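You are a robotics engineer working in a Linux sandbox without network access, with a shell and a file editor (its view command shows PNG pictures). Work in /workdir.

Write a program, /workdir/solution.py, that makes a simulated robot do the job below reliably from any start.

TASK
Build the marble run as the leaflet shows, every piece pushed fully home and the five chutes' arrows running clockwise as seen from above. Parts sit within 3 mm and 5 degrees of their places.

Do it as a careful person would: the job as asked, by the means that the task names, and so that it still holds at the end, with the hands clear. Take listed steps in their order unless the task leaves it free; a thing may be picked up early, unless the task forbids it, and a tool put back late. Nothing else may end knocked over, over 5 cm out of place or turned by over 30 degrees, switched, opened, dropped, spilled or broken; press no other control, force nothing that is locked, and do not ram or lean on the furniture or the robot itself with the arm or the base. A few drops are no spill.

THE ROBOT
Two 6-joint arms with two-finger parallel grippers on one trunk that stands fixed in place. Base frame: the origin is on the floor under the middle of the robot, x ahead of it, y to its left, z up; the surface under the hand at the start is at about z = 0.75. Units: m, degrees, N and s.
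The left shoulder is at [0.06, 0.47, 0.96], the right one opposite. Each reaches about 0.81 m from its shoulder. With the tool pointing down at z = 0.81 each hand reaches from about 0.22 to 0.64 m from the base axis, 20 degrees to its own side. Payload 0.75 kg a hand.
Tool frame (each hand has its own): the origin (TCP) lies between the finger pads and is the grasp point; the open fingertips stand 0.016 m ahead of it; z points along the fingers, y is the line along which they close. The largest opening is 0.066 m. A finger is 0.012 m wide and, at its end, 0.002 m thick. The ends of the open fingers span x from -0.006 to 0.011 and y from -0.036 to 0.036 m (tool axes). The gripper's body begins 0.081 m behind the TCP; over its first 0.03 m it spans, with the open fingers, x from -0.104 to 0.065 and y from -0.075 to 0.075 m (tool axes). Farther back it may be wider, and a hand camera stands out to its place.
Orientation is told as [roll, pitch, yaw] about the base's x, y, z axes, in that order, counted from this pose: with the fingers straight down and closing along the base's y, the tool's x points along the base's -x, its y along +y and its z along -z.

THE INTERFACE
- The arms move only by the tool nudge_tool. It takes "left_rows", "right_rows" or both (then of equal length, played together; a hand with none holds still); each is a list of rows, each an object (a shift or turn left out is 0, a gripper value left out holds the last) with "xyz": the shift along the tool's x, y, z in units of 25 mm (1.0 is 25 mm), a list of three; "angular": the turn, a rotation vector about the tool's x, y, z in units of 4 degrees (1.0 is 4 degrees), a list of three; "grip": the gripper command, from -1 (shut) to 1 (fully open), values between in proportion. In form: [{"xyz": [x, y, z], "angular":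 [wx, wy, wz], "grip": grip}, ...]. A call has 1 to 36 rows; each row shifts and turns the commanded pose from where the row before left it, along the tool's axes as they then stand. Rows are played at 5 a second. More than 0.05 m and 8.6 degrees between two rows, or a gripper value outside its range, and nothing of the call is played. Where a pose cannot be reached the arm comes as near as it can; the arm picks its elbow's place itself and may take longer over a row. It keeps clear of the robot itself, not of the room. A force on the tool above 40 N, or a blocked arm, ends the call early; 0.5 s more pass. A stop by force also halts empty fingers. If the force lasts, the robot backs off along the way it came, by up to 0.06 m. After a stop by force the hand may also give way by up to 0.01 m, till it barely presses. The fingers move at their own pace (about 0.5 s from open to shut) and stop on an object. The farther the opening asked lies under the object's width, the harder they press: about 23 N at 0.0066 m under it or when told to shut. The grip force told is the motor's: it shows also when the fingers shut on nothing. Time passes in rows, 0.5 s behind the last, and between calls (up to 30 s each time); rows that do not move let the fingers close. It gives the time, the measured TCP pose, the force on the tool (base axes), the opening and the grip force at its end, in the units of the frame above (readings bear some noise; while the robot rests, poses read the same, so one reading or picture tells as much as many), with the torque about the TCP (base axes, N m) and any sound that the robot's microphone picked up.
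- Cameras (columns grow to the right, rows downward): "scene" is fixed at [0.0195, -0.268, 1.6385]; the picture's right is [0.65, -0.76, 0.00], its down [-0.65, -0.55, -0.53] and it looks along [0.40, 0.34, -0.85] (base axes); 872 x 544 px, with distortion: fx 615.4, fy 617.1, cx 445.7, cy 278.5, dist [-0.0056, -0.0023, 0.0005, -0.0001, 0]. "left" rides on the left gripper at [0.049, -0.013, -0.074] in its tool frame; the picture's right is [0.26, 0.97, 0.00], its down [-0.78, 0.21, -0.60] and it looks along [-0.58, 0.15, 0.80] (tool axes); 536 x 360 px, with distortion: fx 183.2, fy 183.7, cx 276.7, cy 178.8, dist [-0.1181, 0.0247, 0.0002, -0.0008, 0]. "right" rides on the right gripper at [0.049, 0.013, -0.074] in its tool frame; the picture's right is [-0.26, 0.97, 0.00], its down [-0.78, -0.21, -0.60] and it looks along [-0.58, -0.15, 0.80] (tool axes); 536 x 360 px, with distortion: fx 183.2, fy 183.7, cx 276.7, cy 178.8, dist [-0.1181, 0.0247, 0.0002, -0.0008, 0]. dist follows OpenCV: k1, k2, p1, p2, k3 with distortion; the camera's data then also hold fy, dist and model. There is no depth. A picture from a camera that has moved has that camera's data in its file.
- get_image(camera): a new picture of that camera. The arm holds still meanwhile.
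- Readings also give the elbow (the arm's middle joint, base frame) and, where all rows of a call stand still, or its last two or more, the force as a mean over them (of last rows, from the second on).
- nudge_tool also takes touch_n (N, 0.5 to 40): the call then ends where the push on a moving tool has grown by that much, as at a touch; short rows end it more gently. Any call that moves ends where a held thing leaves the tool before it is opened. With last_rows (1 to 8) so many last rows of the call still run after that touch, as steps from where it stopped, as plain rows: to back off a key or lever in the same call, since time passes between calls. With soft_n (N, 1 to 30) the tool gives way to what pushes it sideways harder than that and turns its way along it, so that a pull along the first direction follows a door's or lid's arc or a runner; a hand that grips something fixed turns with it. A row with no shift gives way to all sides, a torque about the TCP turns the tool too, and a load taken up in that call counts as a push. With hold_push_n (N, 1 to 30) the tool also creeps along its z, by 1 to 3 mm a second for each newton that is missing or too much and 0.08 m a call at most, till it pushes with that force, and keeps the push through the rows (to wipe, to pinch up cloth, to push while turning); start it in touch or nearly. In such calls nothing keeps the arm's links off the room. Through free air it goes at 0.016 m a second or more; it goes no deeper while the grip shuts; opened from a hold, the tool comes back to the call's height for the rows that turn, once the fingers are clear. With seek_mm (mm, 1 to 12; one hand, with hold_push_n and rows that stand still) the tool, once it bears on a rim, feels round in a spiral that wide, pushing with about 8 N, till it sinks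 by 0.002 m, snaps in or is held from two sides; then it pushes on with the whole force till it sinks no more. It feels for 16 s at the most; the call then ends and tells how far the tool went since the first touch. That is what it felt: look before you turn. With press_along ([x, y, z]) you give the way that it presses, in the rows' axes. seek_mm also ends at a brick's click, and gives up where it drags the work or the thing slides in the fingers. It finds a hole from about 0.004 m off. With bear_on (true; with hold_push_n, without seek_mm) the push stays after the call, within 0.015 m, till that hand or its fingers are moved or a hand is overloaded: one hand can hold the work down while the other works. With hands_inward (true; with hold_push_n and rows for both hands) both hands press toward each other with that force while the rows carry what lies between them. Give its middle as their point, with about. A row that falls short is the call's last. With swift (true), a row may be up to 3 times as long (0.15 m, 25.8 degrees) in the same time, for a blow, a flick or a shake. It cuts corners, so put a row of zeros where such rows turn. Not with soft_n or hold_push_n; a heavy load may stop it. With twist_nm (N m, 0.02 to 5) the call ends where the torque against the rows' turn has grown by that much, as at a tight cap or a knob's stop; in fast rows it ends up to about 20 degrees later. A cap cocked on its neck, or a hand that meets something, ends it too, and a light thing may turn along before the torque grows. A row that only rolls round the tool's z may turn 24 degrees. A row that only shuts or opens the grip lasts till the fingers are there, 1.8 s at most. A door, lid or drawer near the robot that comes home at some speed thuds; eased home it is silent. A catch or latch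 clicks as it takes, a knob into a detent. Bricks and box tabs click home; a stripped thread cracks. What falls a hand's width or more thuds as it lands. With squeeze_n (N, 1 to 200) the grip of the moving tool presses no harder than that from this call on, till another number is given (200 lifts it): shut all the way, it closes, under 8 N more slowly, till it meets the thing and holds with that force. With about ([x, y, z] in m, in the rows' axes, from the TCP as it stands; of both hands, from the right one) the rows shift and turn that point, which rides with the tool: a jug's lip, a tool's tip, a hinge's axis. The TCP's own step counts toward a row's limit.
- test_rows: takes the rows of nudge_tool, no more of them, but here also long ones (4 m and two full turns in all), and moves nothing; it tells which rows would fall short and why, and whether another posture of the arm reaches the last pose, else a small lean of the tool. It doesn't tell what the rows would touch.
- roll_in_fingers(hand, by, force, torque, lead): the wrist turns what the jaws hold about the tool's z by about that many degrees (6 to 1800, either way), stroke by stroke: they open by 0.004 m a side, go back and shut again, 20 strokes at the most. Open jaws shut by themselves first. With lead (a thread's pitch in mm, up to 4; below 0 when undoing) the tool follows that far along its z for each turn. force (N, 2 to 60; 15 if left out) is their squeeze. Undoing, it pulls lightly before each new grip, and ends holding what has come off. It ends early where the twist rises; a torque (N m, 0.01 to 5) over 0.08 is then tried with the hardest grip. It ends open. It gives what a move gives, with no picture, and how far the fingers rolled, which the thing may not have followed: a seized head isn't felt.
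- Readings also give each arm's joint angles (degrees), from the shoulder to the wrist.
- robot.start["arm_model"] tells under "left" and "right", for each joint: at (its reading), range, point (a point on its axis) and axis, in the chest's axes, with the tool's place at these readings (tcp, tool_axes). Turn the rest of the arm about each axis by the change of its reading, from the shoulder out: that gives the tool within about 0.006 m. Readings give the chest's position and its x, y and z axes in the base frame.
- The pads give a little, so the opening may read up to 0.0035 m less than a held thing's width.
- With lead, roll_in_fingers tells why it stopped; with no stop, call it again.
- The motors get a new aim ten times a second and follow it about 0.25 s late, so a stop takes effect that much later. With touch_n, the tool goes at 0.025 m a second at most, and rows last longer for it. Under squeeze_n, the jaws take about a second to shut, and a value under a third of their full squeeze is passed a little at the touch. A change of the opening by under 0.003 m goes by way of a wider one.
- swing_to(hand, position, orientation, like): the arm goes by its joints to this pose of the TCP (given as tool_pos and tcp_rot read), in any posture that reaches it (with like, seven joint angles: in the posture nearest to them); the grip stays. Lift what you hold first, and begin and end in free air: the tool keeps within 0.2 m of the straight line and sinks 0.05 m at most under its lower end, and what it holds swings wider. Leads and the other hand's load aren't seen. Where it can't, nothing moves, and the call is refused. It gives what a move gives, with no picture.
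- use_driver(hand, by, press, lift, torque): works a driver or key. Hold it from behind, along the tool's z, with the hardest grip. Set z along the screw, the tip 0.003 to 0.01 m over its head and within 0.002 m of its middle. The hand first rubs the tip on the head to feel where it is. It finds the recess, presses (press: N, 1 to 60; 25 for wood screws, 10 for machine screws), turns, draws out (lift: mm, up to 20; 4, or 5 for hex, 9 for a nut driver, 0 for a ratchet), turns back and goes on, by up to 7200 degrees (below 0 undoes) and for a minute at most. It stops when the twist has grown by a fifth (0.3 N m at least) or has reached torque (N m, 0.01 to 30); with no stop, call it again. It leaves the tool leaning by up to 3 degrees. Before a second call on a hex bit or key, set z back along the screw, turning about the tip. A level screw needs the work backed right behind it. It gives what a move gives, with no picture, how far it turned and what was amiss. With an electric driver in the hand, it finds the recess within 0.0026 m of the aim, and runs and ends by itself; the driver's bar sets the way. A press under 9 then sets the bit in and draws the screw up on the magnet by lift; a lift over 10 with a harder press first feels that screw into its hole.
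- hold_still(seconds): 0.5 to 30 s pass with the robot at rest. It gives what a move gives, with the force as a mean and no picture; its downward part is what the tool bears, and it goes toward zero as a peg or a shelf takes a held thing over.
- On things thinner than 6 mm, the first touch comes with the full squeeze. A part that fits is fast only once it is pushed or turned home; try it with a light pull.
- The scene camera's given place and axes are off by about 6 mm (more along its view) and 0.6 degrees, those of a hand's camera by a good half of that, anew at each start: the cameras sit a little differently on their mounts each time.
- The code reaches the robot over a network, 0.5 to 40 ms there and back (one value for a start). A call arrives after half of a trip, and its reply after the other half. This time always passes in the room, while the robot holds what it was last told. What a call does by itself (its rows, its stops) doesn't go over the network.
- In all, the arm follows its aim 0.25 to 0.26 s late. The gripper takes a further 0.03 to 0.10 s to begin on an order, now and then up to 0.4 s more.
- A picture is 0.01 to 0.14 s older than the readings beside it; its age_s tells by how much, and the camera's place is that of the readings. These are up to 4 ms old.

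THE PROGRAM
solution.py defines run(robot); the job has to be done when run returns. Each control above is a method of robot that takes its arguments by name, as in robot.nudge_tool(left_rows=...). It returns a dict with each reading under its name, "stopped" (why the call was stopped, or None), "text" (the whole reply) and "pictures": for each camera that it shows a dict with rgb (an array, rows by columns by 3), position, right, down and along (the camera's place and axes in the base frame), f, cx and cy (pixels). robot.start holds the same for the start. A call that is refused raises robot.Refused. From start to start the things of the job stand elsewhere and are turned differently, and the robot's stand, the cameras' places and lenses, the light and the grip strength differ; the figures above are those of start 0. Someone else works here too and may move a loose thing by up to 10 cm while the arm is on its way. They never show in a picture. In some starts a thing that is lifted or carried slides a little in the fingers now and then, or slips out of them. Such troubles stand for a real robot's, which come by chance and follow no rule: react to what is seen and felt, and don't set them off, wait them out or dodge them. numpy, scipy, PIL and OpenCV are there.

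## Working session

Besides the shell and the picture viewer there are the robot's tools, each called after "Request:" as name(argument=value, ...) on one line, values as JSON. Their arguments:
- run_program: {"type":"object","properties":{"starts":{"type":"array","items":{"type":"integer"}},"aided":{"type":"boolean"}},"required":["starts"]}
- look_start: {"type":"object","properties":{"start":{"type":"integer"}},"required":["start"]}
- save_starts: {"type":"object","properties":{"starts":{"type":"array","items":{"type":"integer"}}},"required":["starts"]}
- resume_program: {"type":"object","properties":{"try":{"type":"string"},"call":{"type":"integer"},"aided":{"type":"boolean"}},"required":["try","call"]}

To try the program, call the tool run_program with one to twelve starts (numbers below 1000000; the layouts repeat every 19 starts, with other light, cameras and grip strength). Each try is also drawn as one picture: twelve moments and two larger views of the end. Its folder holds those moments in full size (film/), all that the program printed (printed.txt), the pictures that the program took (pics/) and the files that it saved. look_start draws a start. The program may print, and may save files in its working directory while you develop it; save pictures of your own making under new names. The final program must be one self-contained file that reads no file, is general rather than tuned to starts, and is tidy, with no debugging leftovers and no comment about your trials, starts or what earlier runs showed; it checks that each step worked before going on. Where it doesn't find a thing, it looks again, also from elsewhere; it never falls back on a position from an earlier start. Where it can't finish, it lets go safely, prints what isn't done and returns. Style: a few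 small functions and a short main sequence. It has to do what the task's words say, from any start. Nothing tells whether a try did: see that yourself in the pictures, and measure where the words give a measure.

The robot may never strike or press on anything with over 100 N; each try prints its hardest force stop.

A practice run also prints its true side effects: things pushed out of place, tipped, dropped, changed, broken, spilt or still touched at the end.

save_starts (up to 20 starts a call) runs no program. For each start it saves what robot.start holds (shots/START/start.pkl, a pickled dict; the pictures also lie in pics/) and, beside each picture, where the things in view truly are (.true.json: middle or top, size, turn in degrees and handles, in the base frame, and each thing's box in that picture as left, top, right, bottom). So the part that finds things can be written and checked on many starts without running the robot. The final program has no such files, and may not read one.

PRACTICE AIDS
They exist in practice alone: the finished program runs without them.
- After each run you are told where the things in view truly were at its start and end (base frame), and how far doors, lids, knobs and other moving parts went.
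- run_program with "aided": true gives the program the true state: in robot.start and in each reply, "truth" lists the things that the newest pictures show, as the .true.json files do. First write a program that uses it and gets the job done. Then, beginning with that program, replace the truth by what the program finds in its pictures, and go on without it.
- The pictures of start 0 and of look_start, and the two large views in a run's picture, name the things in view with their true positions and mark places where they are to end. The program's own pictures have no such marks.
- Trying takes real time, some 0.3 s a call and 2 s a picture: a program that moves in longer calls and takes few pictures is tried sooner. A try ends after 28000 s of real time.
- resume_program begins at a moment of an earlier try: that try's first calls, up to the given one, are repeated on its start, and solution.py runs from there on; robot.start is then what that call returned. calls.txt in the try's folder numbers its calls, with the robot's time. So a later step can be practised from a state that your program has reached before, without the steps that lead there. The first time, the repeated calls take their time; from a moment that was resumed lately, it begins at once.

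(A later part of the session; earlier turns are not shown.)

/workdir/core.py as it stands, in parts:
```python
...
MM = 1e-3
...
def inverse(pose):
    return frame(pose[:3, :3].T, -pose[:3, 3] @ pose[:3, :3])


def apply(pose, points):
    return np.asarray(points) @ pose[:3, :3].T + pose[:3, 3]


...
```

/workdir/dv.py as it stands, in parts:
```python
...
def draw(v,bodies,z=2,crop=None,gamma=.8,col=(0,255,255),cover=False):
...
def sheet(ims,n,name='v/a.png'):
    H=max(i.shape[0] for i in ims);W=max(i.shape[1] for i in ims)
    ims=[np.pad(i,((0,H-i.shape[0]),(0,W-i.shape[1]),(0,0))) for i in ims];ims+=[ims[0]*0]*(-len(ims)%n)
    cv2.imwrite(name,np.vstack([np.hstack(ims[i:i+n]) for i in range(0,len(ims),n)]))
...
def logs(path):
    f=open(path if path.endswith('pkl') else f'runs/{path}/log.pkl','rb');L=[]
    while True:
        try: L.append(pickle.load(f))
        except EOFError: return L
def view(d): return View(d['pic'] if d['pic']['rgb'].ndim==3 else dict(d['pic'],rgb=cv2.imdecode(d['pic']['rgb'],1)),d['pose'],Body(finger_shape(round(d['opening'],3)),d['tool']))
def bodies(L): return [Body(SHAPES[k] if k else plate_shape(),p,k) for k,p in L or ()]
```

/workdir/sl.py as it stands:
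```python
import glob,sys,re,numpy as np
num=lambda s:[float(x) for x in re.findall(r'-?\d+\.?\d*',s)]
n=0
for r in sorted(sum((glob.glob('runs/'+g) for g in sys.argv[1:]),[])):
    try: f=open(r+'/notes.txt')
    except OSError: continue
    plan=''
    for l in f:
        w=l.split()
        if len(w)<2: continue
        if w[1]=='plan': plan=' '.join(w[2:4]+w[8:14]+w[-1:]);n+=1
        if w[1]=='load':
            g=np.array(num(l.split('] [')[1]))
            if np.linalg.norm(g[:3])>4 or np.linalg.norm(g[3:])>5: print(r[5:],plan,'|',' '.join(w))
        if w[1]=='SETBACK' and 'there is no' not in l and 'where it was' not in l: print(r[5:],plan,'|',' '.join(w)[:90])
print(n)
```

Request:
run_program(starts=[3,200,202,203,205,206,207,208,211,213,215,223], aided=true)

```text
start 3: the program ran to its end; ended at 663 s after 401 calls; force stops 0; side effects: none; picture: runs/023_start3/film.png
truly, at the start (base frame, m): finish dish middle [0.359, -0.054, 0.778], turned -47.0 degrees; blue chute middle [0.607, 0.232, 0.775], turned -171.0 degrees; red chute middle [0.321, -0.274, 0.775], turned 110.0 degrees; yellow chute middle [0.433, 0.248, 0.778], turned -94.0 degrees; purple chute middle [0.502, 0.23, 0.778], turned 83.0 degrees; orange chute middle [0.38, 0.235, 0.778], turned -87.0 degrees; column tube middle [0.58, -0.15, 0.778], turned -90.0 degrees; column tube middle [0.58, -0.213, 0.778], turned -90.0 degrees; column tube middle [0.573, -0.317, 0.778], turned -139.0 degrees; column tube middle [0.395, -0.233, 0.778], turned 43.0 degrees; column tube middle [0.529, -0.222, 0.778], turned -67.0 degrees; column tube middle [0.514, -0.276, 0.778], turned -90.0 degrees; column tube middle [0.53, -0.166, 0.778], turned -168.0 degrees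; column tube middle [0.396, -0.175, 0.778], turned -161.0 degrees; column tube middle [0.66, 0.17, 0.772], turned 94.0 degrees; column tube middle [0.472, 0.1, 0.778], turned 115.0 degrees
truly, at the end (base frame, m): finish dish middle [0.496, 0.002, 0.786], turned -45.0 degrees; blue chute middle [0.467, -0.019, 0.822], turned 90.0 degrees; red chute middle [0.517, -0.069, 0.857], turned -180.0 degrees; yellow chute middle [0.567, -0.019, 0.893], turned -90.0 degrees; purple chute middle [0.517, 0.031, 0.929], turned 0.0 degrees; orange chute middle [0.466, -0.019, 0.965], turned 90.0 degrees; column tube middle [0.466, -0.069, 0.929], turned -133.0 degrees; column tube middle [0.568, -0.069, 0.786], turned -54.0 degrees; column tube middle [0.468, -0.069, 0.786], turned -129.0 degrees; column tube middle [0.467, -0.069, 0.893], turned 62.0 degrees; column tube middle [0.567, -0.069, 0.822], turned -81.0 degrees; column tube middle [0.467, 0.031, 0.857], turned -17.0 degrees; column tube middle [0.467, 0.031, 0.893], turned 171.0 degrees; column tube middle [0.567, 0.031, 0.822], turned -60.0 degrees; column tube middle [0.567, 0.031, 0.857], turned 69.0 degrees; column tube middle [0.567, 0.031, 0.786], turned 176.0 degrees
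The marble run is built.
calls 401 cpu 29

start 200: the program ran to its end; ended at 760 s after 461 calls; force stops 0; side effects: none; picture: runs/023_start200/film.png
truly, at the start (base frame, m): finish dish middle [0.349, 0.091, 0.778], turned 162.0 degrees; blue chute middle [0.58, 0.385, 0.778], turned -88.0 degrees; red chute middle [0.375, -0.055, 0.778], turned 93.0 degrees; yellow chute middle [0.45, 0.385, 0.778], turned 88.0 degrees; purple chute middle [0.5, 0.393, 0.778], turned -90.0 degrees; orange chute middle [0.342, 0.351, 0.775], turned -27.0 degrees; column tube middle [0.58, 0.0, 0.778], turned -90.0 degrees; column tube middle [0.547, -0.049, 0.778], turned -93.0 degrees; column tube middle [0.58, -0.126, 0.778], turned -90.0 degrees; column tube middle [0.388, 0.168, 0.778], turned -24.0 degrees; column tube middle [0.458, -0.141, 0.778], turned -141.0 degrees; column tube middle [0.523, 0.013, 0.778], turned 168.0 degrees; column tube middle [0.315, -0.075, 0.772], turned -33.0 degrees; column tube middle [0.427, -0.081, 0.778], turned 99.0 degrees; column tube middle [0.663, 0.373, 0.772], turned 166.0 degrees; column tube middle [0.34, 0.251, 0.778], turned -171.0 degrees
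truly, at the end (base frame, m): finish dish middle [0.499, 0.151, 0.786], turned -45.0 degrees; blue chute middle [0.47, 0.13, 0.822], turned 91.0 degrees; red chute middle [0.521, 0.08, 0.857], turned -180.0 degrees; yellow chute middle [0.569, 0.13, 0.893], turned -89.0 degrees; purple chute middle [0.518, 0.18, 0.929], turned 1.0 degrees; orange chute middle [0.469, 0.129, 0.965], turned 91.0 degrees; column tube middle [0.471, 0.08, 0.929], turned -90.0 degrees; column tube middle [0.471, 0.08, 0.893], turned -61.0 degrees; column tube middle [0.468, 0.179, 0.893], turned 34.0 degrees; column tube middle [0.57, 0.18, 0.786], turned 91.0 degrees; column tube middle [0.469, 0.18, 0.857], turned -82.0 degrees; column tube middle [0.571, 0.08, 0.822], turned 169.0 degrees; column tube middle [0.57, 0.08, 0.786], turned -35.0 degrees; column tube middle [0.569, 0.18, 0.857], turned -167.0 degrees; column tube middle [0.569, 0.18, 0.822], turned 172.0 degrees; column tube middle [0.469, 0.08, 0.786], turned -73.0 degrees
The marble run is built.
calls 461 cpu 34

start 202: the program ran to its end; ended at 750 s after 444 calls; force stops 0; side effects: none; picture: runs/023_start202/film.png
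truly, at the start (base frame, m): finish dish middle [0.313, 0.292, 0.772], turned -89.0 degrees; blue chute middle [0.621, 0.349, 0.775], turned 121.0 degrees; red chute middle [0.406, -0.196, 0.778], turned 32.0 degrees; yellow chute middle [0.45, 0.335, 0.778], turned 88.0 degrees; purple chute middle [0.515, 0.34, 0.778], turned -92.0 degrees; orange chute middle [0.38, 0.335, 0.778], turned -87.0 degrees; column tube middle [0.536, -0.035, 0.778], turned 67.0 degrees; column tube middle [0.58, -0.113, 0.778], turned -90.0 degrees; column tube middle [0.594, -0.213, 0.778], turned -153.0 degrees; column tube middle [0.532, 0.195, 0.778], turned -59.0 degrees; column tube middle [0.514, -0.113, 0.778], turned -90.0 degrees; column tube middle [0.524, -0.182, 0.778], turned 12.0 degrees; column tube middle [0.272, 0.021, 0.766], turned -90.0 degrees; column tube middle [0.375, -0.067, 0.778], turned -161.0 degrees; column tube middle [0.649, 0.245, 0.772], turned -82.0 degrees; column tube middle [0.34, 0.185, 0.778], turned -97.0 degrees
truly, at the end (base frame, m): red chute middle [0.518, 0.032, 0.857], turned -180.0 degrees; yellow chute middle [0.567, 0.082, 0.893], turned -89.0 degrees; purple chute middle [0.517, 0.132, 0.929], turned 0.0 degrees; orange chute middle [0.467, 0.082, 0.965], turned 91.0 degrees; column tube middle [0.468, 0.032, 0.893], turned 47.0 degrees; column tube middle [0.568, 0.032, 0.822], turned 180.0 degrees; column tube middle [0.468, 0.032, 0.786], turned -3.0 degrees; column tube middle [0.468, 0.032, 0.929], turned 46.0 degrees; column tube middle [0.568, 0.032, 0.786], turned -170.0 degrees; marble funnel middle [0.469, 0.032, 1.001], turned -53.0 degrees; spire middle [0.467, 0.132, 1.001], turned -131.0 degrees; kitchen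 scale tare button middle [0.584, -0.425, 0.769], slid to -0.0 (shut 0.0, open 0.002); kitchen scale middle [0.67, -0.37, 0.759], turned -90.0 degrees; left control key middle [0.715, 0.415, 0.775], slid to -0.0 (shut 0.0, open 0.004); red wire middle [0.713, 0.462, 0.762]; patch cable middle [0.657, 0.652, 0.753]
truly, parts that move: kitchen scale tare button slides from 0 (shut) to 2 (open) mm: -0 at the start, -0 to -0 on the way, -0 at the end; left control key slides from 0 (shut) to 4 (open) mm: -0 at the start, -0 to -0 on the way, -0 at the end
The marble run is built.
calls 444 cpu 35

start 203: the program ran to its end; ended at 801 s after 438 calls; force stops 0; side effects: none; picture: runs/023_start203/film.png
truly, at the start (base frame, m): finish dish middle [0.341, -0.036, 0.778], turned 118.0 degrees; blue chute middle [0.58, 0.235, 0.778], turned -88.0 degrees; red chute middle [0.375, -0.205, 0.778], turned 93.0 degrees; yellow chute middle [0.45, 0.235, 0.778], turned 88.0 degrees; purple chute middle [0.515, 0.24, 0.778], turned -92.0 degrees; orange chute middle [0.38, 0.235, 0.778], turned -87.0 degrees; column tube middle [0.527, -0.286, 0.778], turned 94.0 degrees; column tube middle [0.574, -0.15, 0.778], turned 99.0 degrees; column tube middle [0.58, -0.276, 0.778], turned -90.0 degrees; column tube middle [0.482, -0.158, 0.778], turned 1.0 degrees; column tube middle [0.481, -0.224, 0.778], turned 96.0 degrees; column tube middle [0.437, -0.273, 0.778], turned 97.0 degrees; column tube middle [0.302, -0.146, 0.772], turned -179.0 degrees; column tube middle [0.363, -0.304, 0.778], turned 71.0 degrees; column tube middle [0.663, 0.102, 0.772], turned 140.0 degrees; column tube middle [0.299, 0.237, 0.772], turned 121.0 degrees
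truly, at the end (base frame, m): finish dish middle [0.498, 0.0, 0.786], turned -45.0 degrees; blue chute middle [0.468, -0.021, 0.822], turned 90.0 degrees; red chute middle [0.518, -0.071, 0.857], turned -180.0 degrees; yellow chute middle [0.568, -0.021, 0.893], turned -90.0 degrees; purple chute middle [0.518, 0.029, 0.929], turned 0.0 degrees; orange chute middle [0.468, -0.021, 0.965], turned 89.0 degrees; column tube middle [0.569, -0.071, 0.786], turned 38.0 degrees; column tube middle [0.469, -0.071, 0.786], turned -135.0 degrees; column tube middle [0.569, -0.071, 0.822], turned -25.0 degrees; column tube middle [0.468, 0.029, 0.857], turned 63.0 degrees; column tube middle [0.568, 0.029, 0.857], turned 30.0 degrees; column tube middle [0.468, 0.029, 0.893], turned -154.0 degrees; column tube middle [0.569, 0.029, 0.786], turned 172.0 degrees; marble funnel middle [0.467, -0.071, 1.001], turned -85.0 degrees; spire middle [0.468, 0.029, 1.001], turned -140.0 degrees; kitchen scale tare button middle [0.584, -0.525, 0.769], slid to -0.0 (shut 0.0, open 0.002)
truly, parts that move: kitchen scale tare button slides from 0 (shut) to 2 (open) mm: -0 at the start, -0 to -0 on the way, -0 at the end
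The marble run is built.
calls 438 cpu 35

start 205: the program ran to its end; ended at 782 s after 454 calls; force stops 0; side effects: none; picture: runs/023_start205/film.png
truly, at the start (base frame, m): finish dish middle [0.387, -0.071, 0.778], turned -87.0 degrees; blue chute middle [0.58, 0.185, 0.778], turned -88.0 degrees; red chute middle [0.358, -0.36, 0.778], turned -85.0 degrees; yellow chute middle [0.45, 0.185, 0.778], turned 88.0 degrees; purple chute middle [0.515, 0.19, 0.778], turned -92.0 degrees; orange chute middle [0.35, 0.254, 0.775], turned -63.0 degrees; column tube middle [0.58, -0.2, 0.778], turned -90.0 degrees; column tube middle [0.58, -0.263, 0.778], turned -90.0 degrees; column tube middle [0.58, -0.326, 0.778], turned -90.0 degrees; column tube middle [0.514, -0.2, 0.778], turned -90.0 degrees; column tube middle [0.514, -0.263, 0.778], turned -90.0 degrees; column tube middle [0.295, -0.229, 0.772], turned -142.0 degrees; column tube middle [0.31, -0.014, 0.772], turned 62.0 degrees; column tube middle [0.51, -0.326, 0.778], turned -20.0 degrees; column tube middle [0.604, 0.067, 0.778], turned 163.0 degrees; column tube middle [0.454, -0.197, 0.778], turned 33.0 degrees
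truly, at the end (base frame, m): finish dish middle [0.495, -0.046, 0.786], turned -45.0 degrees; blue chute middle [0.465, -0.067, 0.822], turned 90.0 degrees; red chute middle [0.515, -0.118, 0.857], turned 179.0 degrees; yellow chute middle [0.565, -0.069, 0.893], turned -90.0 degrees; purple chute middle [0.516, -0.019, 0.929], turned 0.0 degrees; orange chute middle [0.466, -0.068, 0.965], turned 90.0 degrees; column tube middle [0.465, -0.117, 0.893], turned 179.0 degrees; column tube middle [0.466, -0.117, 0.786], turned 162.0 degrees; column tube middle [0.566, -0.018, 0.786], turned -133.0 degrees; column tube middle [0.466, -0.018, 0.893], turned -165.0 degrees; column tube middle [0.566, -0.118, 0.786], turned -172.0 degrees; column tube middle [0.565, -0.119, 0.822], turned 148.0 degrees; column tube middle [0.466, -0.018, 0.857], turned 114.0 degrees; column tube middle [0.566, -0.018, 0.822], turned -98.0 degrees; column tube middle [0.465, -0.118, 0.929], turned -175.0 degrees; column tube middle [0.566, -0.019, 0.857], turned 82.0 degrees
Trying again: the tube piece isn't where it was.
The marble run is built.
calls 454 cpu 34

start 206: the program ran to its end; ended at 703 s after 412 calls; force stops 0; side effects: none; picture: runs/023_start206/film.png
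truly, at the start (base frame, m): finish dish middle [0.383, 0.032, 0.778], turned 101.0 degrees; blue chute middle [0.58, 0.285, 0.778], turned -88.0 degrees; red chute middle [0.321, -0.202, 0.775], turned -71.0 degrees; yellow chute middle [0.45, 0.285, 0.778], turned 88.0 degrees; purple chute middle [0.515, 0.29, 0.778], turned -92.0 degrees; orange chute middle [0.388, 0.3, 0.778], turned 100.0 degrees; column tube middle [0.549, -0.101, 0.778], turned 103.0 degrees; column tube middle [0.58, -0.163, 0.778], turned -90.0 degrees; column tube middle [0.58, -0.226, 0.778], turned -90.0 degrees; column tube middle [0.317, 0.144, 0.772], turned -43.0 degrees; column tube middle [0.503, -0.15, 0.778], turned -1.0 degrees; column tube middle [0.514, -0.226, 0.778], turned -90.0 degrees; column tube middle [0.416, -0.234, 0.778], turned -102.0 degrees; column tube middle [0.448, -0.163, 0.778], turned -90.0 degrees; column tube middle [0.654, 0.142, 0.772], turned 66.0 degrees; column tube middle [0.299, -0.002, 0.772], turned 177.0 degrees
truly, at the end (base frame, m): finish dish middle [0.498, 0.052, 0.786], turned -45.0 degrees; red chute middle [0.519, -0.02, 0.857], turned -180.0 degrees; yellow chute middle [0.569, 0.03, 0.893], turned -90.0 degrees; purple chute middle [0.518, 0.08, 0.929], turned -1.0 degrees; orange chute middle [0.468, 0.031, 0.965], turned 90.0 degrees; column tube middle [0.469, -0.019, 0.929], turned 38.0 degrees; column tube middle [0.469, -0.02, 0.893], turned -59.0 degrees; column tube middle [0.569, -0.02, 0.822], turned -145.0 degrees; column tube middle [0.569, -0.019, 0.786], turned 159.0 degrees; column tube middle [0.469, -0.02, 0.786], turned -138.0 degrees; column tube middle [0.569, 0.08, 0.857], turned 115.0 degrees; marble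 funnel middle [0.468, -0.018, 1.001], turned -151.0 degrees; spire middle [0.468, 0.081, 1.001], turned -74.0 degrees; kitchen scale tare button middle [0.584, -0.475, 0.769], slid to -0.0 (shut 0.0, open 0.002); jack plug middle [0.611, 0.542, 0.755], turned -91.0 degrees; kitchen scale middle [0.67, -0.42, 0.759], turned -90.0 degrees
truly, parts that move: kitchen scale tare button slides from 0 (shut) to 2 (open) mm: -0 at the start, -0 to -0 on the way, -0 at the end
The marble run is built.
calls 412 cpu 27

start 207: the program ran to its end; ended at 723 s after 433 calls; force stops 0; side effects: none; picture: runs/023_start207/film.png
truly, at the start (base frame, m): finish dish middle [0.361, -0.014, 0.778], turned 61.0 degrees; blue chute middle [0.58, 0.235, 0.778], turned -88.0 degrees; red chute middle [0.375, -0.205, 0.778], turned 93.0 degrees; yellow chute middle [0.45, 0.235, 0.778], turned 88.0 degrees; purple chute middle [0.515, 0.24, 0.778], turned -92.0 degrees; orange chute middle [0.346, 0.272, 0.775], turned -6.0 degrees; column tube middle [0.58, -0.15, 0.778], turned -90.0 degrees; column tube middle [0.58, -0.213, 0.778], turned -90.0 degrees; column tube middle [0.58, -0.276, 0.778], turned -90.0 degrees; column tube middle [0.313, -0.173, 0.772], turned -135.0 degrees; column tube middle [0.299, -0.243, 0.772], turned 109.0 degrees; column tube middle [0.529, -0.221, 0.778], turned 132.0 degrees; column tube middle [0.448, -0.15, 0.778], turned -90.0 degrees; column tube middle [0.506, -0.297, 0.778], turned 147.0 degrees; column tube middle [0.661, 0.218, 0.772], turned 62.0 degrees; column tube middle [0.459, 0.124, 0.778], turned 144.0 degrees
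truly, at the end (base frame, m): finish dish middle [0.496, 0.0, 0.786], turned -44.0 degrees; blue chute middle [0.467, -0.021, 0.822], turned 91.0 degrees; red chute middle [0.517, -0.07, 0.857], turned -180.0 degrees; yellow chute middle [0.567, -0.02, 0.893], turned -89.0 degrees; purple chute middle [0.516, 0.029, 0.929], turned 1.0 degrees; orange chute middle [0.466, -0.021, 0.965], turned 90.0 degrees; column tube middle [0.467, -0.072, 0.929], turned -114.0 degrees; column tube middle [0.468, -0.071, 0.786], turned -71.0 degrees; column tube middle [0.466, 0.028, 0.857], turned -121.0 degrees; column tube middle [0.466, 0.028, 0.893], turned -34.0 degrees; column tube middle [0.566, 0.03, 0.822], turned 42.0 degrees; column tube middle [0.567, -0.07, 0.822], turned 100.0 degrees; column tube middle [0.467, -0.071, 0.893], turned -139.0 degrees; column tube middle [0.568, -0.07, 0.786], turned -125.0 degrees; column tube middle [0.566, 0.03, 0.857], turned 43.0 degrees; column tube middle [0.567, 0.03, 0.786], turned -179.0 degrees
The marble run is built.
calls 433 cpu 37

start 208: the program ran to its end; ended at 745 s after 430 calls; force stops 0; side effects: none; picture: runs/023_start208/film.png
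truly, at the start (base frame, m): finish dish middle [0.353, -0.036, 0.776], turned 18.0 degrees; blue chute middle [0.58, 0.176, 0.778], turned 93.0 degrees; red chute middle [0.345, -0.271, 0.775], turned 154.0 degrees; yellow chute middle [0.45, 0.235, 0.778], turned 88.0 degrees; purple chute middle [0.516, 0.27, 0.778], turned -91.0 degrees; orange chute middle [0.328, 0.264, 0.775], turned -76.0 degrees; column tube middle [0.58, -0.15, 0.778], turned -90.0 degrees; column tube middle [0.58, -0.213, 0.778], turned -90.0 degrees; column tube middle [0.58, -0.276, 0.778], turned -90.0 degrees; column tube middle [0.377, -0.113, 0.778], turned -98.0 degrees; column tube middle [0.508, -0.184, 0.778], turned 1.0 degrees; column tube middle [0.514, -0.276, 0.778], turned -90.0 degrees; column tube middle [0.304, 0.098, 0.772], turned -103.0 degrees; column tube middle [0.271, -0.134, 0.765], turned 94.0 degrees; column tube middle [0.66, 0.274, 0.772], turned -114.0 degrees; column tube middle [0.52, 0.096, 0.778], turned 54.0 degrees
truly, at the end (base frame, m): finish dish middle [0.496, 0.003, 0.786], turned -45.0 degrees; blue chute middle [0.467, -0.019, 0.822], turned 90.0 degrees; red chute middle [0.517, -0.069, 0.857], turned 180.0 degrees; yellow chute middle [0.566, -0.019, 0.893], turned -90.0 degrees; purple chute middle [0.517, 0.031, 0.929], turned 0.0 degrees; orange chute middle [0.466, -0.019, 0.965], turned 90.0 degrees; column tube middle [0.466, -0.069, 0.893], turned -125.0 degrees; column tube middle [0.567, -0.069, 0.786], turned -107.0 degrees; column tube middle [0.467, -0.069, 0.786], turned -165.0 degrees; column tube middle [0.466, 0.031, 0.893], turned -162.0 degrees; column tube middle [0.466, 0.031, 0.857], turned -28.0 degrees;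 column tube middle [0.567, -0.069, 0.822], turned -111.0 degrees; column tube middle [0.567, 0.032, 0.786], turned 157.0 degrees; column tube middle [0.466, -0.068, 0.929], turned -164.0 degrees; column tube middle [0.567, 0.032, 0.822], turned -121.0 degrees; column tube middle [0.567, 0.031, 0.857], turned 82.0 degrees
The marble run is built.
calls 430 cpu 36

start 211: the program ran to its end; ended at 766 s after 443 calls; force stops 0; side effects: none; picture: runs/023_start211/film.png
truly, at the start (base frame, m): finish dish middle [0.316, -0.013, 0.774], turned 89.0 degrees; blue chute middle [0.58, 0.235, 0.778], turned -88.0 degrees; red chute middle [0.355, -0.291, 0.778], turned 96.0 degrees; yellow chute middle [0.463, 0.294, 0.775], turned -97.0 degrees; purple chute middle [0.52, 0.151, 0.778], turned 90.0 degrees; orange chute middle [0.354, 0.263, 0.778], turned -110.0 degrees; column tube middle [0.58, -0.15, 0.778], turned -90.0 degrees; column tube middle [0.58, -0.213, 0.778], turned -90.0 degrees; column tube middle [0.559, -0.273, 0.778], turned 3.0 degrees; column tube middle [0.448, -0.297, 0.778], turned 177.0 degrees; column tube middle [0.461, -0.223, 0.778], turned -42.0 degrees; column tube middle [0.317, -0.109, 0.772], turned 130.0 degrees; column tube middle [0.311, -0.181, 0.772], turned 155.0 degrees; column tube middle [0.396, -0.045, 0.778], turned -47.0 degrees; column tube middle [0.663, 0.09, 0.765], turned -79.0 degrees; column tube middle [0.445, 0.125, 0.778], turned -126.0 degrees
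truly, at the end (base frame, m): finish dish middle [0.497, 0.002, 0.786], turned -46.0 degrees; blue chute middle [0.468, -0.019, 0.822], turned 90.0 degrees; red chute middle [0.517, -0.069, 0.857], turned 179.0 degrees; yellow chute middle [0.567, -0.02, 0.893], turned -90.0 degrees; purple chute middle [0.517, 0.031, 0.929], turned -1.0 degrees; orange chute middle [0.467, -0.018, 0.965], turned 90.0 degrees; column tube middle [0.467, -0.068, 0.893], turned -131.0 degrees; column tube middle [0.467, -0.069, 0.786], turned -151.0 degrees; column tube middle [0.567, -0.07, 0.786], turned -15.0 degrees; column tube middle [0.567, -0.07, 0.822], turned 140.0 degrees; column tube middle [0.567, 0.03, 0.857], turned -83.0 degrees; column tube middle [0.567, 0.03, 0.822], turned 169.0 degrees; column tube middle [0.467, 0.031, 0.893], turned -146.0 degrees; column tube middle [0.567, 0.03, 0.786], turned -14.0 degrees; column tube middle [0.467, -0.068, 0.929], turned -135.0 degrees; column tube middle [0.468, 0.031, 0.857], turned -109.0 degrees
The marble run is built.
calls 443 cpu 36

start 213: the program ran to its end; ended at 847 s after 463 calls; force stops 0; side effects: none; picture: runs/023_start213/film.png
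truly, at the start (base frame, m): finish dish middle [0.3, -0.047, 0.776], turned 20.0 degrees; blue chute middle [0.53, 0.185, 0.778], turned -88.0 degrees; red chute middle [0.318, -0.359, 0.777], turned 178.0 degrees; yellow chute middle [0.4, 0.185, 0.778], turned 88.0 degrees; purple chute middle [0.465, 0.19, 0.778], turned -92.0 degrees; orange chute middle [0.33, 0.185, 0.778], turned -87.0 degrees; column tube middle [0.53, -0.2, 0.778], turned -90.0 degrees; column tube middle [0.53, -0.263, 0.778], turned -90.0 degrees; column tube middle [0.496, -0.369, 0.778], turned 43.0 degrees; column tube middle [0.369, -0.205, 0.778], turned -96.0 degrees; column tube middle [0.464, -0.263, 0.778], turned -90.0 degrees; column tube middle [0.255, -0.249, 0.772], turned 177.0 degrees; column tube middle [0.421, -0.317, 0.778], turned 119.0 degrees; column tube middle [0.398, -0.263, 0.778], turned -90.0 degrees; column tube middle [0.618, 0.054, 0.766], turned -94.0 degrees; column tube middle [0.331, -0.131, 0.778], turned -62.0 degrees
truly, at the end (base frame, m): finish dish middle [0.448, -0.049, 0.786], turned -46.0 degrees; blue chute middle [0.419, -0.07, 0.822], turned 90.0 degrees; red chute middle [0.468, -0.121, 0.857], turned 179.0 degrees; yellow chute middle [0.518, -0.071, 0.893], turned -90.0 degrees; purple chute middle [0.468, -0.021, 0.929], turned 0.0 degrees; orange chute middle [0.418, -0.07, 0.965], turned 90.0 degrees; column tube middle [0.418, -0.12, 0.893], turned -102.0 degrees; column tube middle [0.518, -0.121, 0.786], turned 173.0 degrees; column tube middle [0.419, -0.12, 0.786], turned -21.0 degrees; column tube middle [0.519, -0.021, 0.857], turned -13.0 degrees; column tube middle [0.519, -0.02, 0.786], turned -153.0 degrees; column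 tube middle [0.518, -0.121, 0.822], turned 19.0 degrees; column tube middle [0.419, -0.02, 0.857], turned 170.0 degrees; column tube middle [0.418, -0.12, 0.929], turned -44.0 degrees; column tube middle [0.519, -0.021, 0.822], turned 56.0 degrees; marble funnel middle [0.417, -0.12, 1.001], turned 1.0 degrees
Trying again: the tube piece isn't where it was.
The marble run is built.
calls 463 cpu 47

start 215: the program ran to its end; ended at 868 s after 512 calls; force stops 1, the hardest at 40 N; side effects: none; picture: runs/023_start215/film.png
truly, at the start (base frame, m): finish dish middle [0.391, 0.012, 0.776], turned 6.0 degrees; blue chute middle [0.63, 0.285, 0.778], turned -88.0 degrees; red chute middle [0.398, -0.062, 0.775], turned 175.0 degrees; yellow chute middle [0.43, 0.275, 0.778], turned 177.0 degrees; purple chute middle [0.565, 0.29, 0.778], turned -92.0 degrees; orange chute middle [0.429, 0.38, 0.775], turned 104.0 degrees; column tube middle [0.63, -0.1, 0.778], turned -90.0 degrees; column tube middle [0.63, -0.163, 0.778], turned -90.0 degrees; column tube middle [0.61, -0.258, 0.778], turned 21.0 degrees; column tube middle [0.564, -0.1, 0.778], turned -90.0 degrees; column tube middle [0.478, -0.237, 0.778], turned -74.0 degrees; column tube middle [0.509, -0.121, 0.778], turned 106.0 degrees; column tube middle [0.348, -0.205, 0.772], turned 179.0 degrees; column tube middle [0.403, -0.253, 0.778], turned 1.0 degrees; column tube middle [0.71, 0.252, 0.772], turned 91.0 degrees; column tube middle [0.496, 0.366, 0.777], turned 70.0 degrees
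truly, at the end (base frame, m): finish dish middle [0.547, 0.053, 0.786], turned -45.0 degrees; red chute middle [0.568, -0.019, 0.857], turned -180.0 degrees; yellow chute middle [0.617, 0.032, 0.893], turned -89.0 degrees; purple chute middle [0.567, 0.082, 0.929], turned 0.0 degrees; orange chute middle [0.517, 0.032, 0.965], turned 90.0 degrees; column tube middle [0.518, -0.018, 0.929], turned -89.0 degrees; column tube middle [0.618, -0.018, 0.786], turned 2.0 degrees; column tube middle [0.517, 0.081, 0.893], turned -105.0 degrees; column tube middle [0.518, -0.019, 0.786], turned -177.0 degrees; column tube middle [0.616, 0.082, 0.857], turned 163.0 degrees; column tube middle [0.618, -0.018, 0.822], turned -77.0 degrees; column tube middle [0.517, 0.081, 0.857], turned -37.0 degrees; column tube middle [0.617, 0.083, 0.822], turned 81.0 degrees; column tube middle [0.617, 0.082, 0.786], turned 147.0 degrees; marble funnel middle [0.517, -0.018, 1.001], turned -72.0 degrees; spire middle [0.517, 0.081, 1.001], turned -58.0 degrees
Trying again: a pose is out of reach.
The marble run is built.
calls 512 cpu 35

start 223: the program ran to its end; ended at 859 s after 468 calls; force stops 0; side effects: none; picture: runs/023_start223/film.png
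truly, at the start (base frame, m): finish dish middle [0.296, 0.059, 0.778], turned 145.0 degrees; blue chute middle [0.593, 0.257, 0.769], turned -110.0 degrees; red chute middle [0.325, -0.155, 0.778], turned 93.0 degrees; yellow chute middle [0.374, 0.28, 0.778], turned -120.0 degrees; purple chute middle [0.465, 0.29, 0.778], turned -92.0 degrees; orange chute middle [0.234, 0.374, 0.766], turned 85.0 degrees; column tube middle [0.53, -0.1, 0.778], turned -90.0 degrees; column tube middle [0.53, -0.163, 0.778], turned -90.0 degrees; column tube middle [0.516, -0.259, 0.778], turned -123.0 degrees; column tube middle [0.26, -0.201, 0.772], turned -108.0 degrees; column tube middle [0.394, -0.12, 0.778], turned -12.0 degrees; column tube middle [0.411, -0.258, 0.778], turned 116.0 degrees; column tube middle [0.244, -0.112, 0.772], turned 10.0 degrees; column tube middle [0.355, -0.257, 0.778], turned -153.0 degrees; column tube middle [0.525, 0.165, 0.778], turned -90.0 degrees; column tube middle [0.458, 0.182, 0.778], turned -178.0 degrees
truly, at the end (base frame, m): finish dish middle [0.447, 0.051, 0.786], turned -45.0 degrees; blue chute middle [0.418, 0.03, 0.822], turned 90.0 degrees; red chute middle [0.468, -0.02, 0.857], turned -180.0 degrees; yellow chute middle [0.518, 0.031, 0.893], turned -90.0 degrees; purple chute middle [0.467, 0.081, 0.929], turned 0.0 degrees; orange chute middle [0.417, 0.031, 0.965], turned 90.0 degrees; column tube middle [0.417, -0.02, 0.929], turned -166.0 degrees; column tube middle [0.417, -0.02, 0.893], turned -178.0 degrees; column tube middle [0.518, -0.02, 0.786], turned -147.0 degrees; column tube middle [0.418, -0.02, 0.786], turned 1.0 degrees; column tube middle [0.518, -0.019, 0.822], turned -93.0 degrees;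 column tube middle [0.417, 0.08, 0.857], turned 29.0 degrees; column tube middle [0.518, 0.08, 0.857], turned 99.0 degrees; column tube middle [0.417, 0.08, 0.893], turned 79.0 degrees; column tube middle [0.518, 0.08, 0.822], turned -128.0 degrees; column tube middle [0.518, 0.08, 0.786], turned 135.0 degrees
The marble run is built.
calls 468 cpu 53
```

```bash
cd /workdir && grep -n -B16 -A14 "SETBACK a pose" runs/023_start215/notes.txt | cut -c1-190; python sl.py '023*'; python - <<'E'
import glob,re,numpy as np
num=lambda s:[float(x) for x in re.findall(r'-?\d+\.?\d*',s)]
A=np.array([num(l.split('opened')[1]) for f in glob.glob('runs/023*/notes.txt') for l in open(f) if 'opened' in l and l.count('[')==2])
np.set_printoptions(precision=1,suppress=True)
print(len(A));print('on opening',np.percentile(A[:,2],[0,5,50,95,100]));print('6N->2N',np.percentile(A[:,5]-A[:,2],[0,5,50,95,100]))
E
python dev.py '023*'
```

```text
210-307     load [(0.3, 64), (0.76, 66)] [ 2.3 -0.3 -8.7  2.2 -2.7 -2.3]
211-307     seat 0.6 492 [ 1.6  0.3  0.1 -0.1  0.5 -0. ] [0.5 0.1 0. ]
212-308       line [ 1.9  0.3 17. ]
213-309       line [ 2.2  0.7 17. ]
214-310       line [ 1.3  1.  17.5]
215-311       line [ 2.3  1.1 16.5]
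216-312       push 5 0 [ 3.4  2.7 15.8]
217-315     load [(0.43, 64), (0.71, 66)] [ 0.9  0.4 -6.5  1.9 -2.6 -1.8]
218-315     seat 0.63 441 [-0.6 -0.2  0.   0.1 -0.   0.5] [ 0.3 -0.2 -0. ]
219-316       line [ 2.2  1.2 21. ]
220-317       line [ 4.2  1.9 20.8]
221-318       line [ 1.8  1.1 16.5]
222-319       line [ 2.1  2.1 21.6]
223-320       push 5 0 [ 2.6  2.6 21.5]
224-323     load [(0.47, 61), (0.62, 61)] [ 0.2 -0.4 -3.3  2.1 -1.1 -1.8]
225-323     seat 0.65 437 [ 3.1  4.3  2.7  0.1 -0.2 -0.4] [0.1 0.1 0.1]
226:323 SETBACK a pose is out of reach
227-325     load [(0.2, 50), (0.21, 48)] [ 0.4  0.1 -1.6 -0.1  2.8  0.1]
228-330     down [ 3.   5.2 15.5  1.  -0.8  0.1]
229-331    # ['stops so far: 1, the hardest at 40 N', 'stopped in row 1 (right hand): the force on the tool passed its limit at 40 N (the readings are from after the stop); the commanded pos
230-332    # ['stops so far: 1, the hardest at 40 N']
231-332 SETBACK stopped in row 1 (right hand): the force on the tool passed its limit at 40 N (the readings are from after the stop); the commanded pose is now the measured one
232-333    # ['stops so far: 1, the hardest at 40 N']
233-334     load [(0.19, 73), (0.27, 70)] [ 3.4  1.8 -1.1 -2.7  0.4  2.2]
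234-335    # ['stops so far: 1, the hardest at 40 N']
235-336    # ['stops so far: 1, the hardest at 40 N']
236-337    # ['stops so far: 1, the hardest at 40 N']
237-338    # ['stops so far: 1, the hardest at 40 N']
238-339    # ['stops so far: 1, the hardest at 40 N']
239-339     down [ 1.5  0.   1.5 -0.1 -0.5  0.4]
240-340    # ['stops so far: 1, the hardest at 40 N']
023_start200 tube left hold 0 tilt 47 az 0 SEAT | 228 load [(0.5, 73), (0.55, 72)] [-1.7 0.4 3.1 -0.1 5.4 0.1]
023_start200 tube left hold 0 tilt 47 az 0 SEAT | 230 load [(0.62, 72), (0.72, 74)] [ 0.7 -0.2 -2.5 -0.6 -5.2 0.8]
023_start200 tube right hold 0 tilt 41 az 180 SEAT | 351 load [(0.52, 70), (0.67, 71)] [ 1. 0.5 -5.3 -1.5 2.4 1.3]
023_start203 spire right hold 0 tilt 35 az 330 SEAT | 404 load [(0.36, 45), (0.63, 43)] [ 0.4 -0.4 -1.9 -1.2 -4.8 0.9]
023_start213 spire right hold 0 tilt 28 az 240 SEAT | 429 load [(0.56, 45), (0.75, 44)] [ 1.9 0.2 1.4 0.9 -7.7 -0.5]
023_start215 tube right hold 0 tilt 47 az 240 SEAT | 305 load [(0.54, 74), (0.69, 68)] [ 0.5 2.4 -8.1 0.8 -0.9 -0.8]
023_start215 tube right hold 0 tilt 47 az 240 SEAT | 307 load [(0.3, 64), (0.76, 66)] [ 2.3 -0.3 -8.7 2.2 -2.7 -2.3]
023_start215 tube right hold 0 tilt 47 az 240 SEAT | 315 load [(0.43, 64), (0.71, 66)] [ 0.9 0.4 -6.5 1.9 -2.6 -1.8]
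023_start215 tube right hold 0 tilt 47 az 240 SEAT | 323 SETBACK a pose is out of reach
023_start215 tube right hold 0 tilt 47 az 240 SEAT | 332 SETBACK stopped in row 1 (right hand): the force on the tool passed its limit at 40 N 
023_start215 tube right hold 0 tilt 47 az 240 SEAT | 334 load [(0.19, 73), (0.27, 70)] [ 3.4 1.8 -1.1 -2.7 0.4 2.2]
240
216
on opening [-7.4 -5.4 -0.8  0.6  4.8]
6N->2N [-0.4 -0.1  0.2  0.9  5.4]
023_start200 plate [-0.2 -0. ] -0.2 by storey rel [0.7, 1.3, 1.3, 2.2, 1.9, 1.4] world max 2.2 tilt 0
023_start202 plate [-2.   1.7] -0.2 by storey rel [0.6, 1.3, 1.3, 1.5, 1.2, 1.1] world max 3.6 tilt 0
023_start203 plate [-1. -1.] 0.0 by storey rel [0.1, 1.0, 1.0, 1.0, 1.0, 1.0] world max 2.2 tilt 0
023_start205 plate [-3.9  2.5] -0.3 by storey rel [0.4, 1.5, 1.3, 1.6, 1.6, 0.8] world max 5.8 tilt 0
023_start206 plate [-1.   0.5] 0.1 by storey rel [0.5, 0.5, 0.5, 0.5, 1.1, 1.2] world max 2.2 tilt 0
023_start207 plate [-2.6 -0.6] 0.6 by storey rel [0.3, 1.0, 1.2, 1.2, 1.3, 1.5] world max 4.5 tilt 0
023_start208 plate [-3.   1.5] 0.1 by storey rel [0.5, 0.5, 1.1, 1.1, 1.2, 1.1] world max 4.5 tilt 0
023_start211 plate [-2.7  0.5] -0.4 by storey rel [0.7, 0.7, 0.7, 1.1, 1.1, 1.2] world max 3.6 tilt 0
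023_start213 plate [-1.2 -0.2] -0.3 by storey rel [0.7, 0.7, 0.9, 1.1, 1.3, 0.8] world max 2.2 tilt 0
023_start215 plate [-2.3  1.7] 0.4 by storey rel [0.7, 1.0, 1.4, 0.7, 0.7, 1.0] world max 4.5 tilt 0
023_start223 plate [-2. -0.] -0.0 by storey rel [0.1, 1.0, 1.0, 1.0, 1.5, 1.5] world max 3.2 tilt 0
023_start3 plate [-2.5  0.9] 0.3 by storey rel [0.4, 0.8, 0.8, 0.8, 1.8, 1.5] world max 4.1 tilt 0
```

```bash
cd /workdir && awk '$1>=296 && $1<=307' runs/023_start215/notes.txt | cut -c1-170; cat > s3.py <<'E'
from dv import *
import sys
L=logs(sys.argv[1]);ims=[]
for n in map(int,sys.argv[2:]):
    d=[d for d in L if d['n']==n][0];v=view(d)
    ims.append(draw(v,bodies(d['held']),3,crop=(150,40,240,180)))
    for k,p in d['held']:
        c=apply(p,[0,0,.022]);t=min(d['truth'],key=lambda t:np.linalg.norm(t['centre']-c))
        print(n,d['opening'],t['name'],'true-believed in tool',(t['centre']-c)@d['tool'][:3,:3]/MM,'true in tool',apply(inverse(d['tool']),t['centre'])/MM,t['tilt'])
sheet(ims,2)
E
python s3.py 023_start215 300 305 307 315 323 325
```

```text
297     seat 0.69 349 [ 0.3  0.  -0.6  0.1 -0.1  0.5] [-0.4 -0.1 -0.   0.4 -0.2  0.1]
297     check 0.84 187 [ 0.2  0.2 -0.4  0.2  0.2  0.2]
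297 plan tube right cost 1.9 pick 0.4 hold 0 tilt 47 az 240 from [ 566. -111.  778.] up 1.0 SEAT
300     pick 0.79 94 [-0.9 -0.5 -0.1  0.3 -0.3 -0. ]
302     at [ 1.4 -0.3  1.  -0.2 -0.2 -0.2]
303     closed 0.0309 [ 1.6  0.2  0.8 -0.1 -0.3 -0.1]
305     load [(0.54, 74), (0.69, 68)] [ 0.5  2.4 -8.1  0.8 -0.9 -0.8]
305     seat 0.63 530 [ 2.6  0.6 -0.3 -0.1  0.6 -0.3] [ 0.4  0.1 -0. ]
307     load [(0.3, 64), (0.76, 66)] [ 2.3 -0.3 -8.7  2.2 -2.7 -2.3]
307     seat 0.6 492 [ 1.6  0.3  0.1 -0.1  0.5 -0. ] [0.5 0.1 0. ]
305 0.0309 column tube true-believed in tool [-9.11  6.54  9.78] true in tool [-0.1   6.54 20.89] 0
307 0.0309 column tube true-believed in tool [-9.55  3.24 17.  ] true in tool [-0.07  5.53 20.11] 2
315 0.0309 column tube true-believed in tool [-11.58   3.12  25.31] true in tool [ 0.42  5.   20.12] 6
323 0.0309 column tube true-believed in tool [-7.17  2.26 30.51] true in tool [ 6.29  4.64 19.22] 9
325 0.0309 column tube true-believed in tool [-12.43   3.51  33.83] true in tool [ 1.67  5.78 19.58] 1
```

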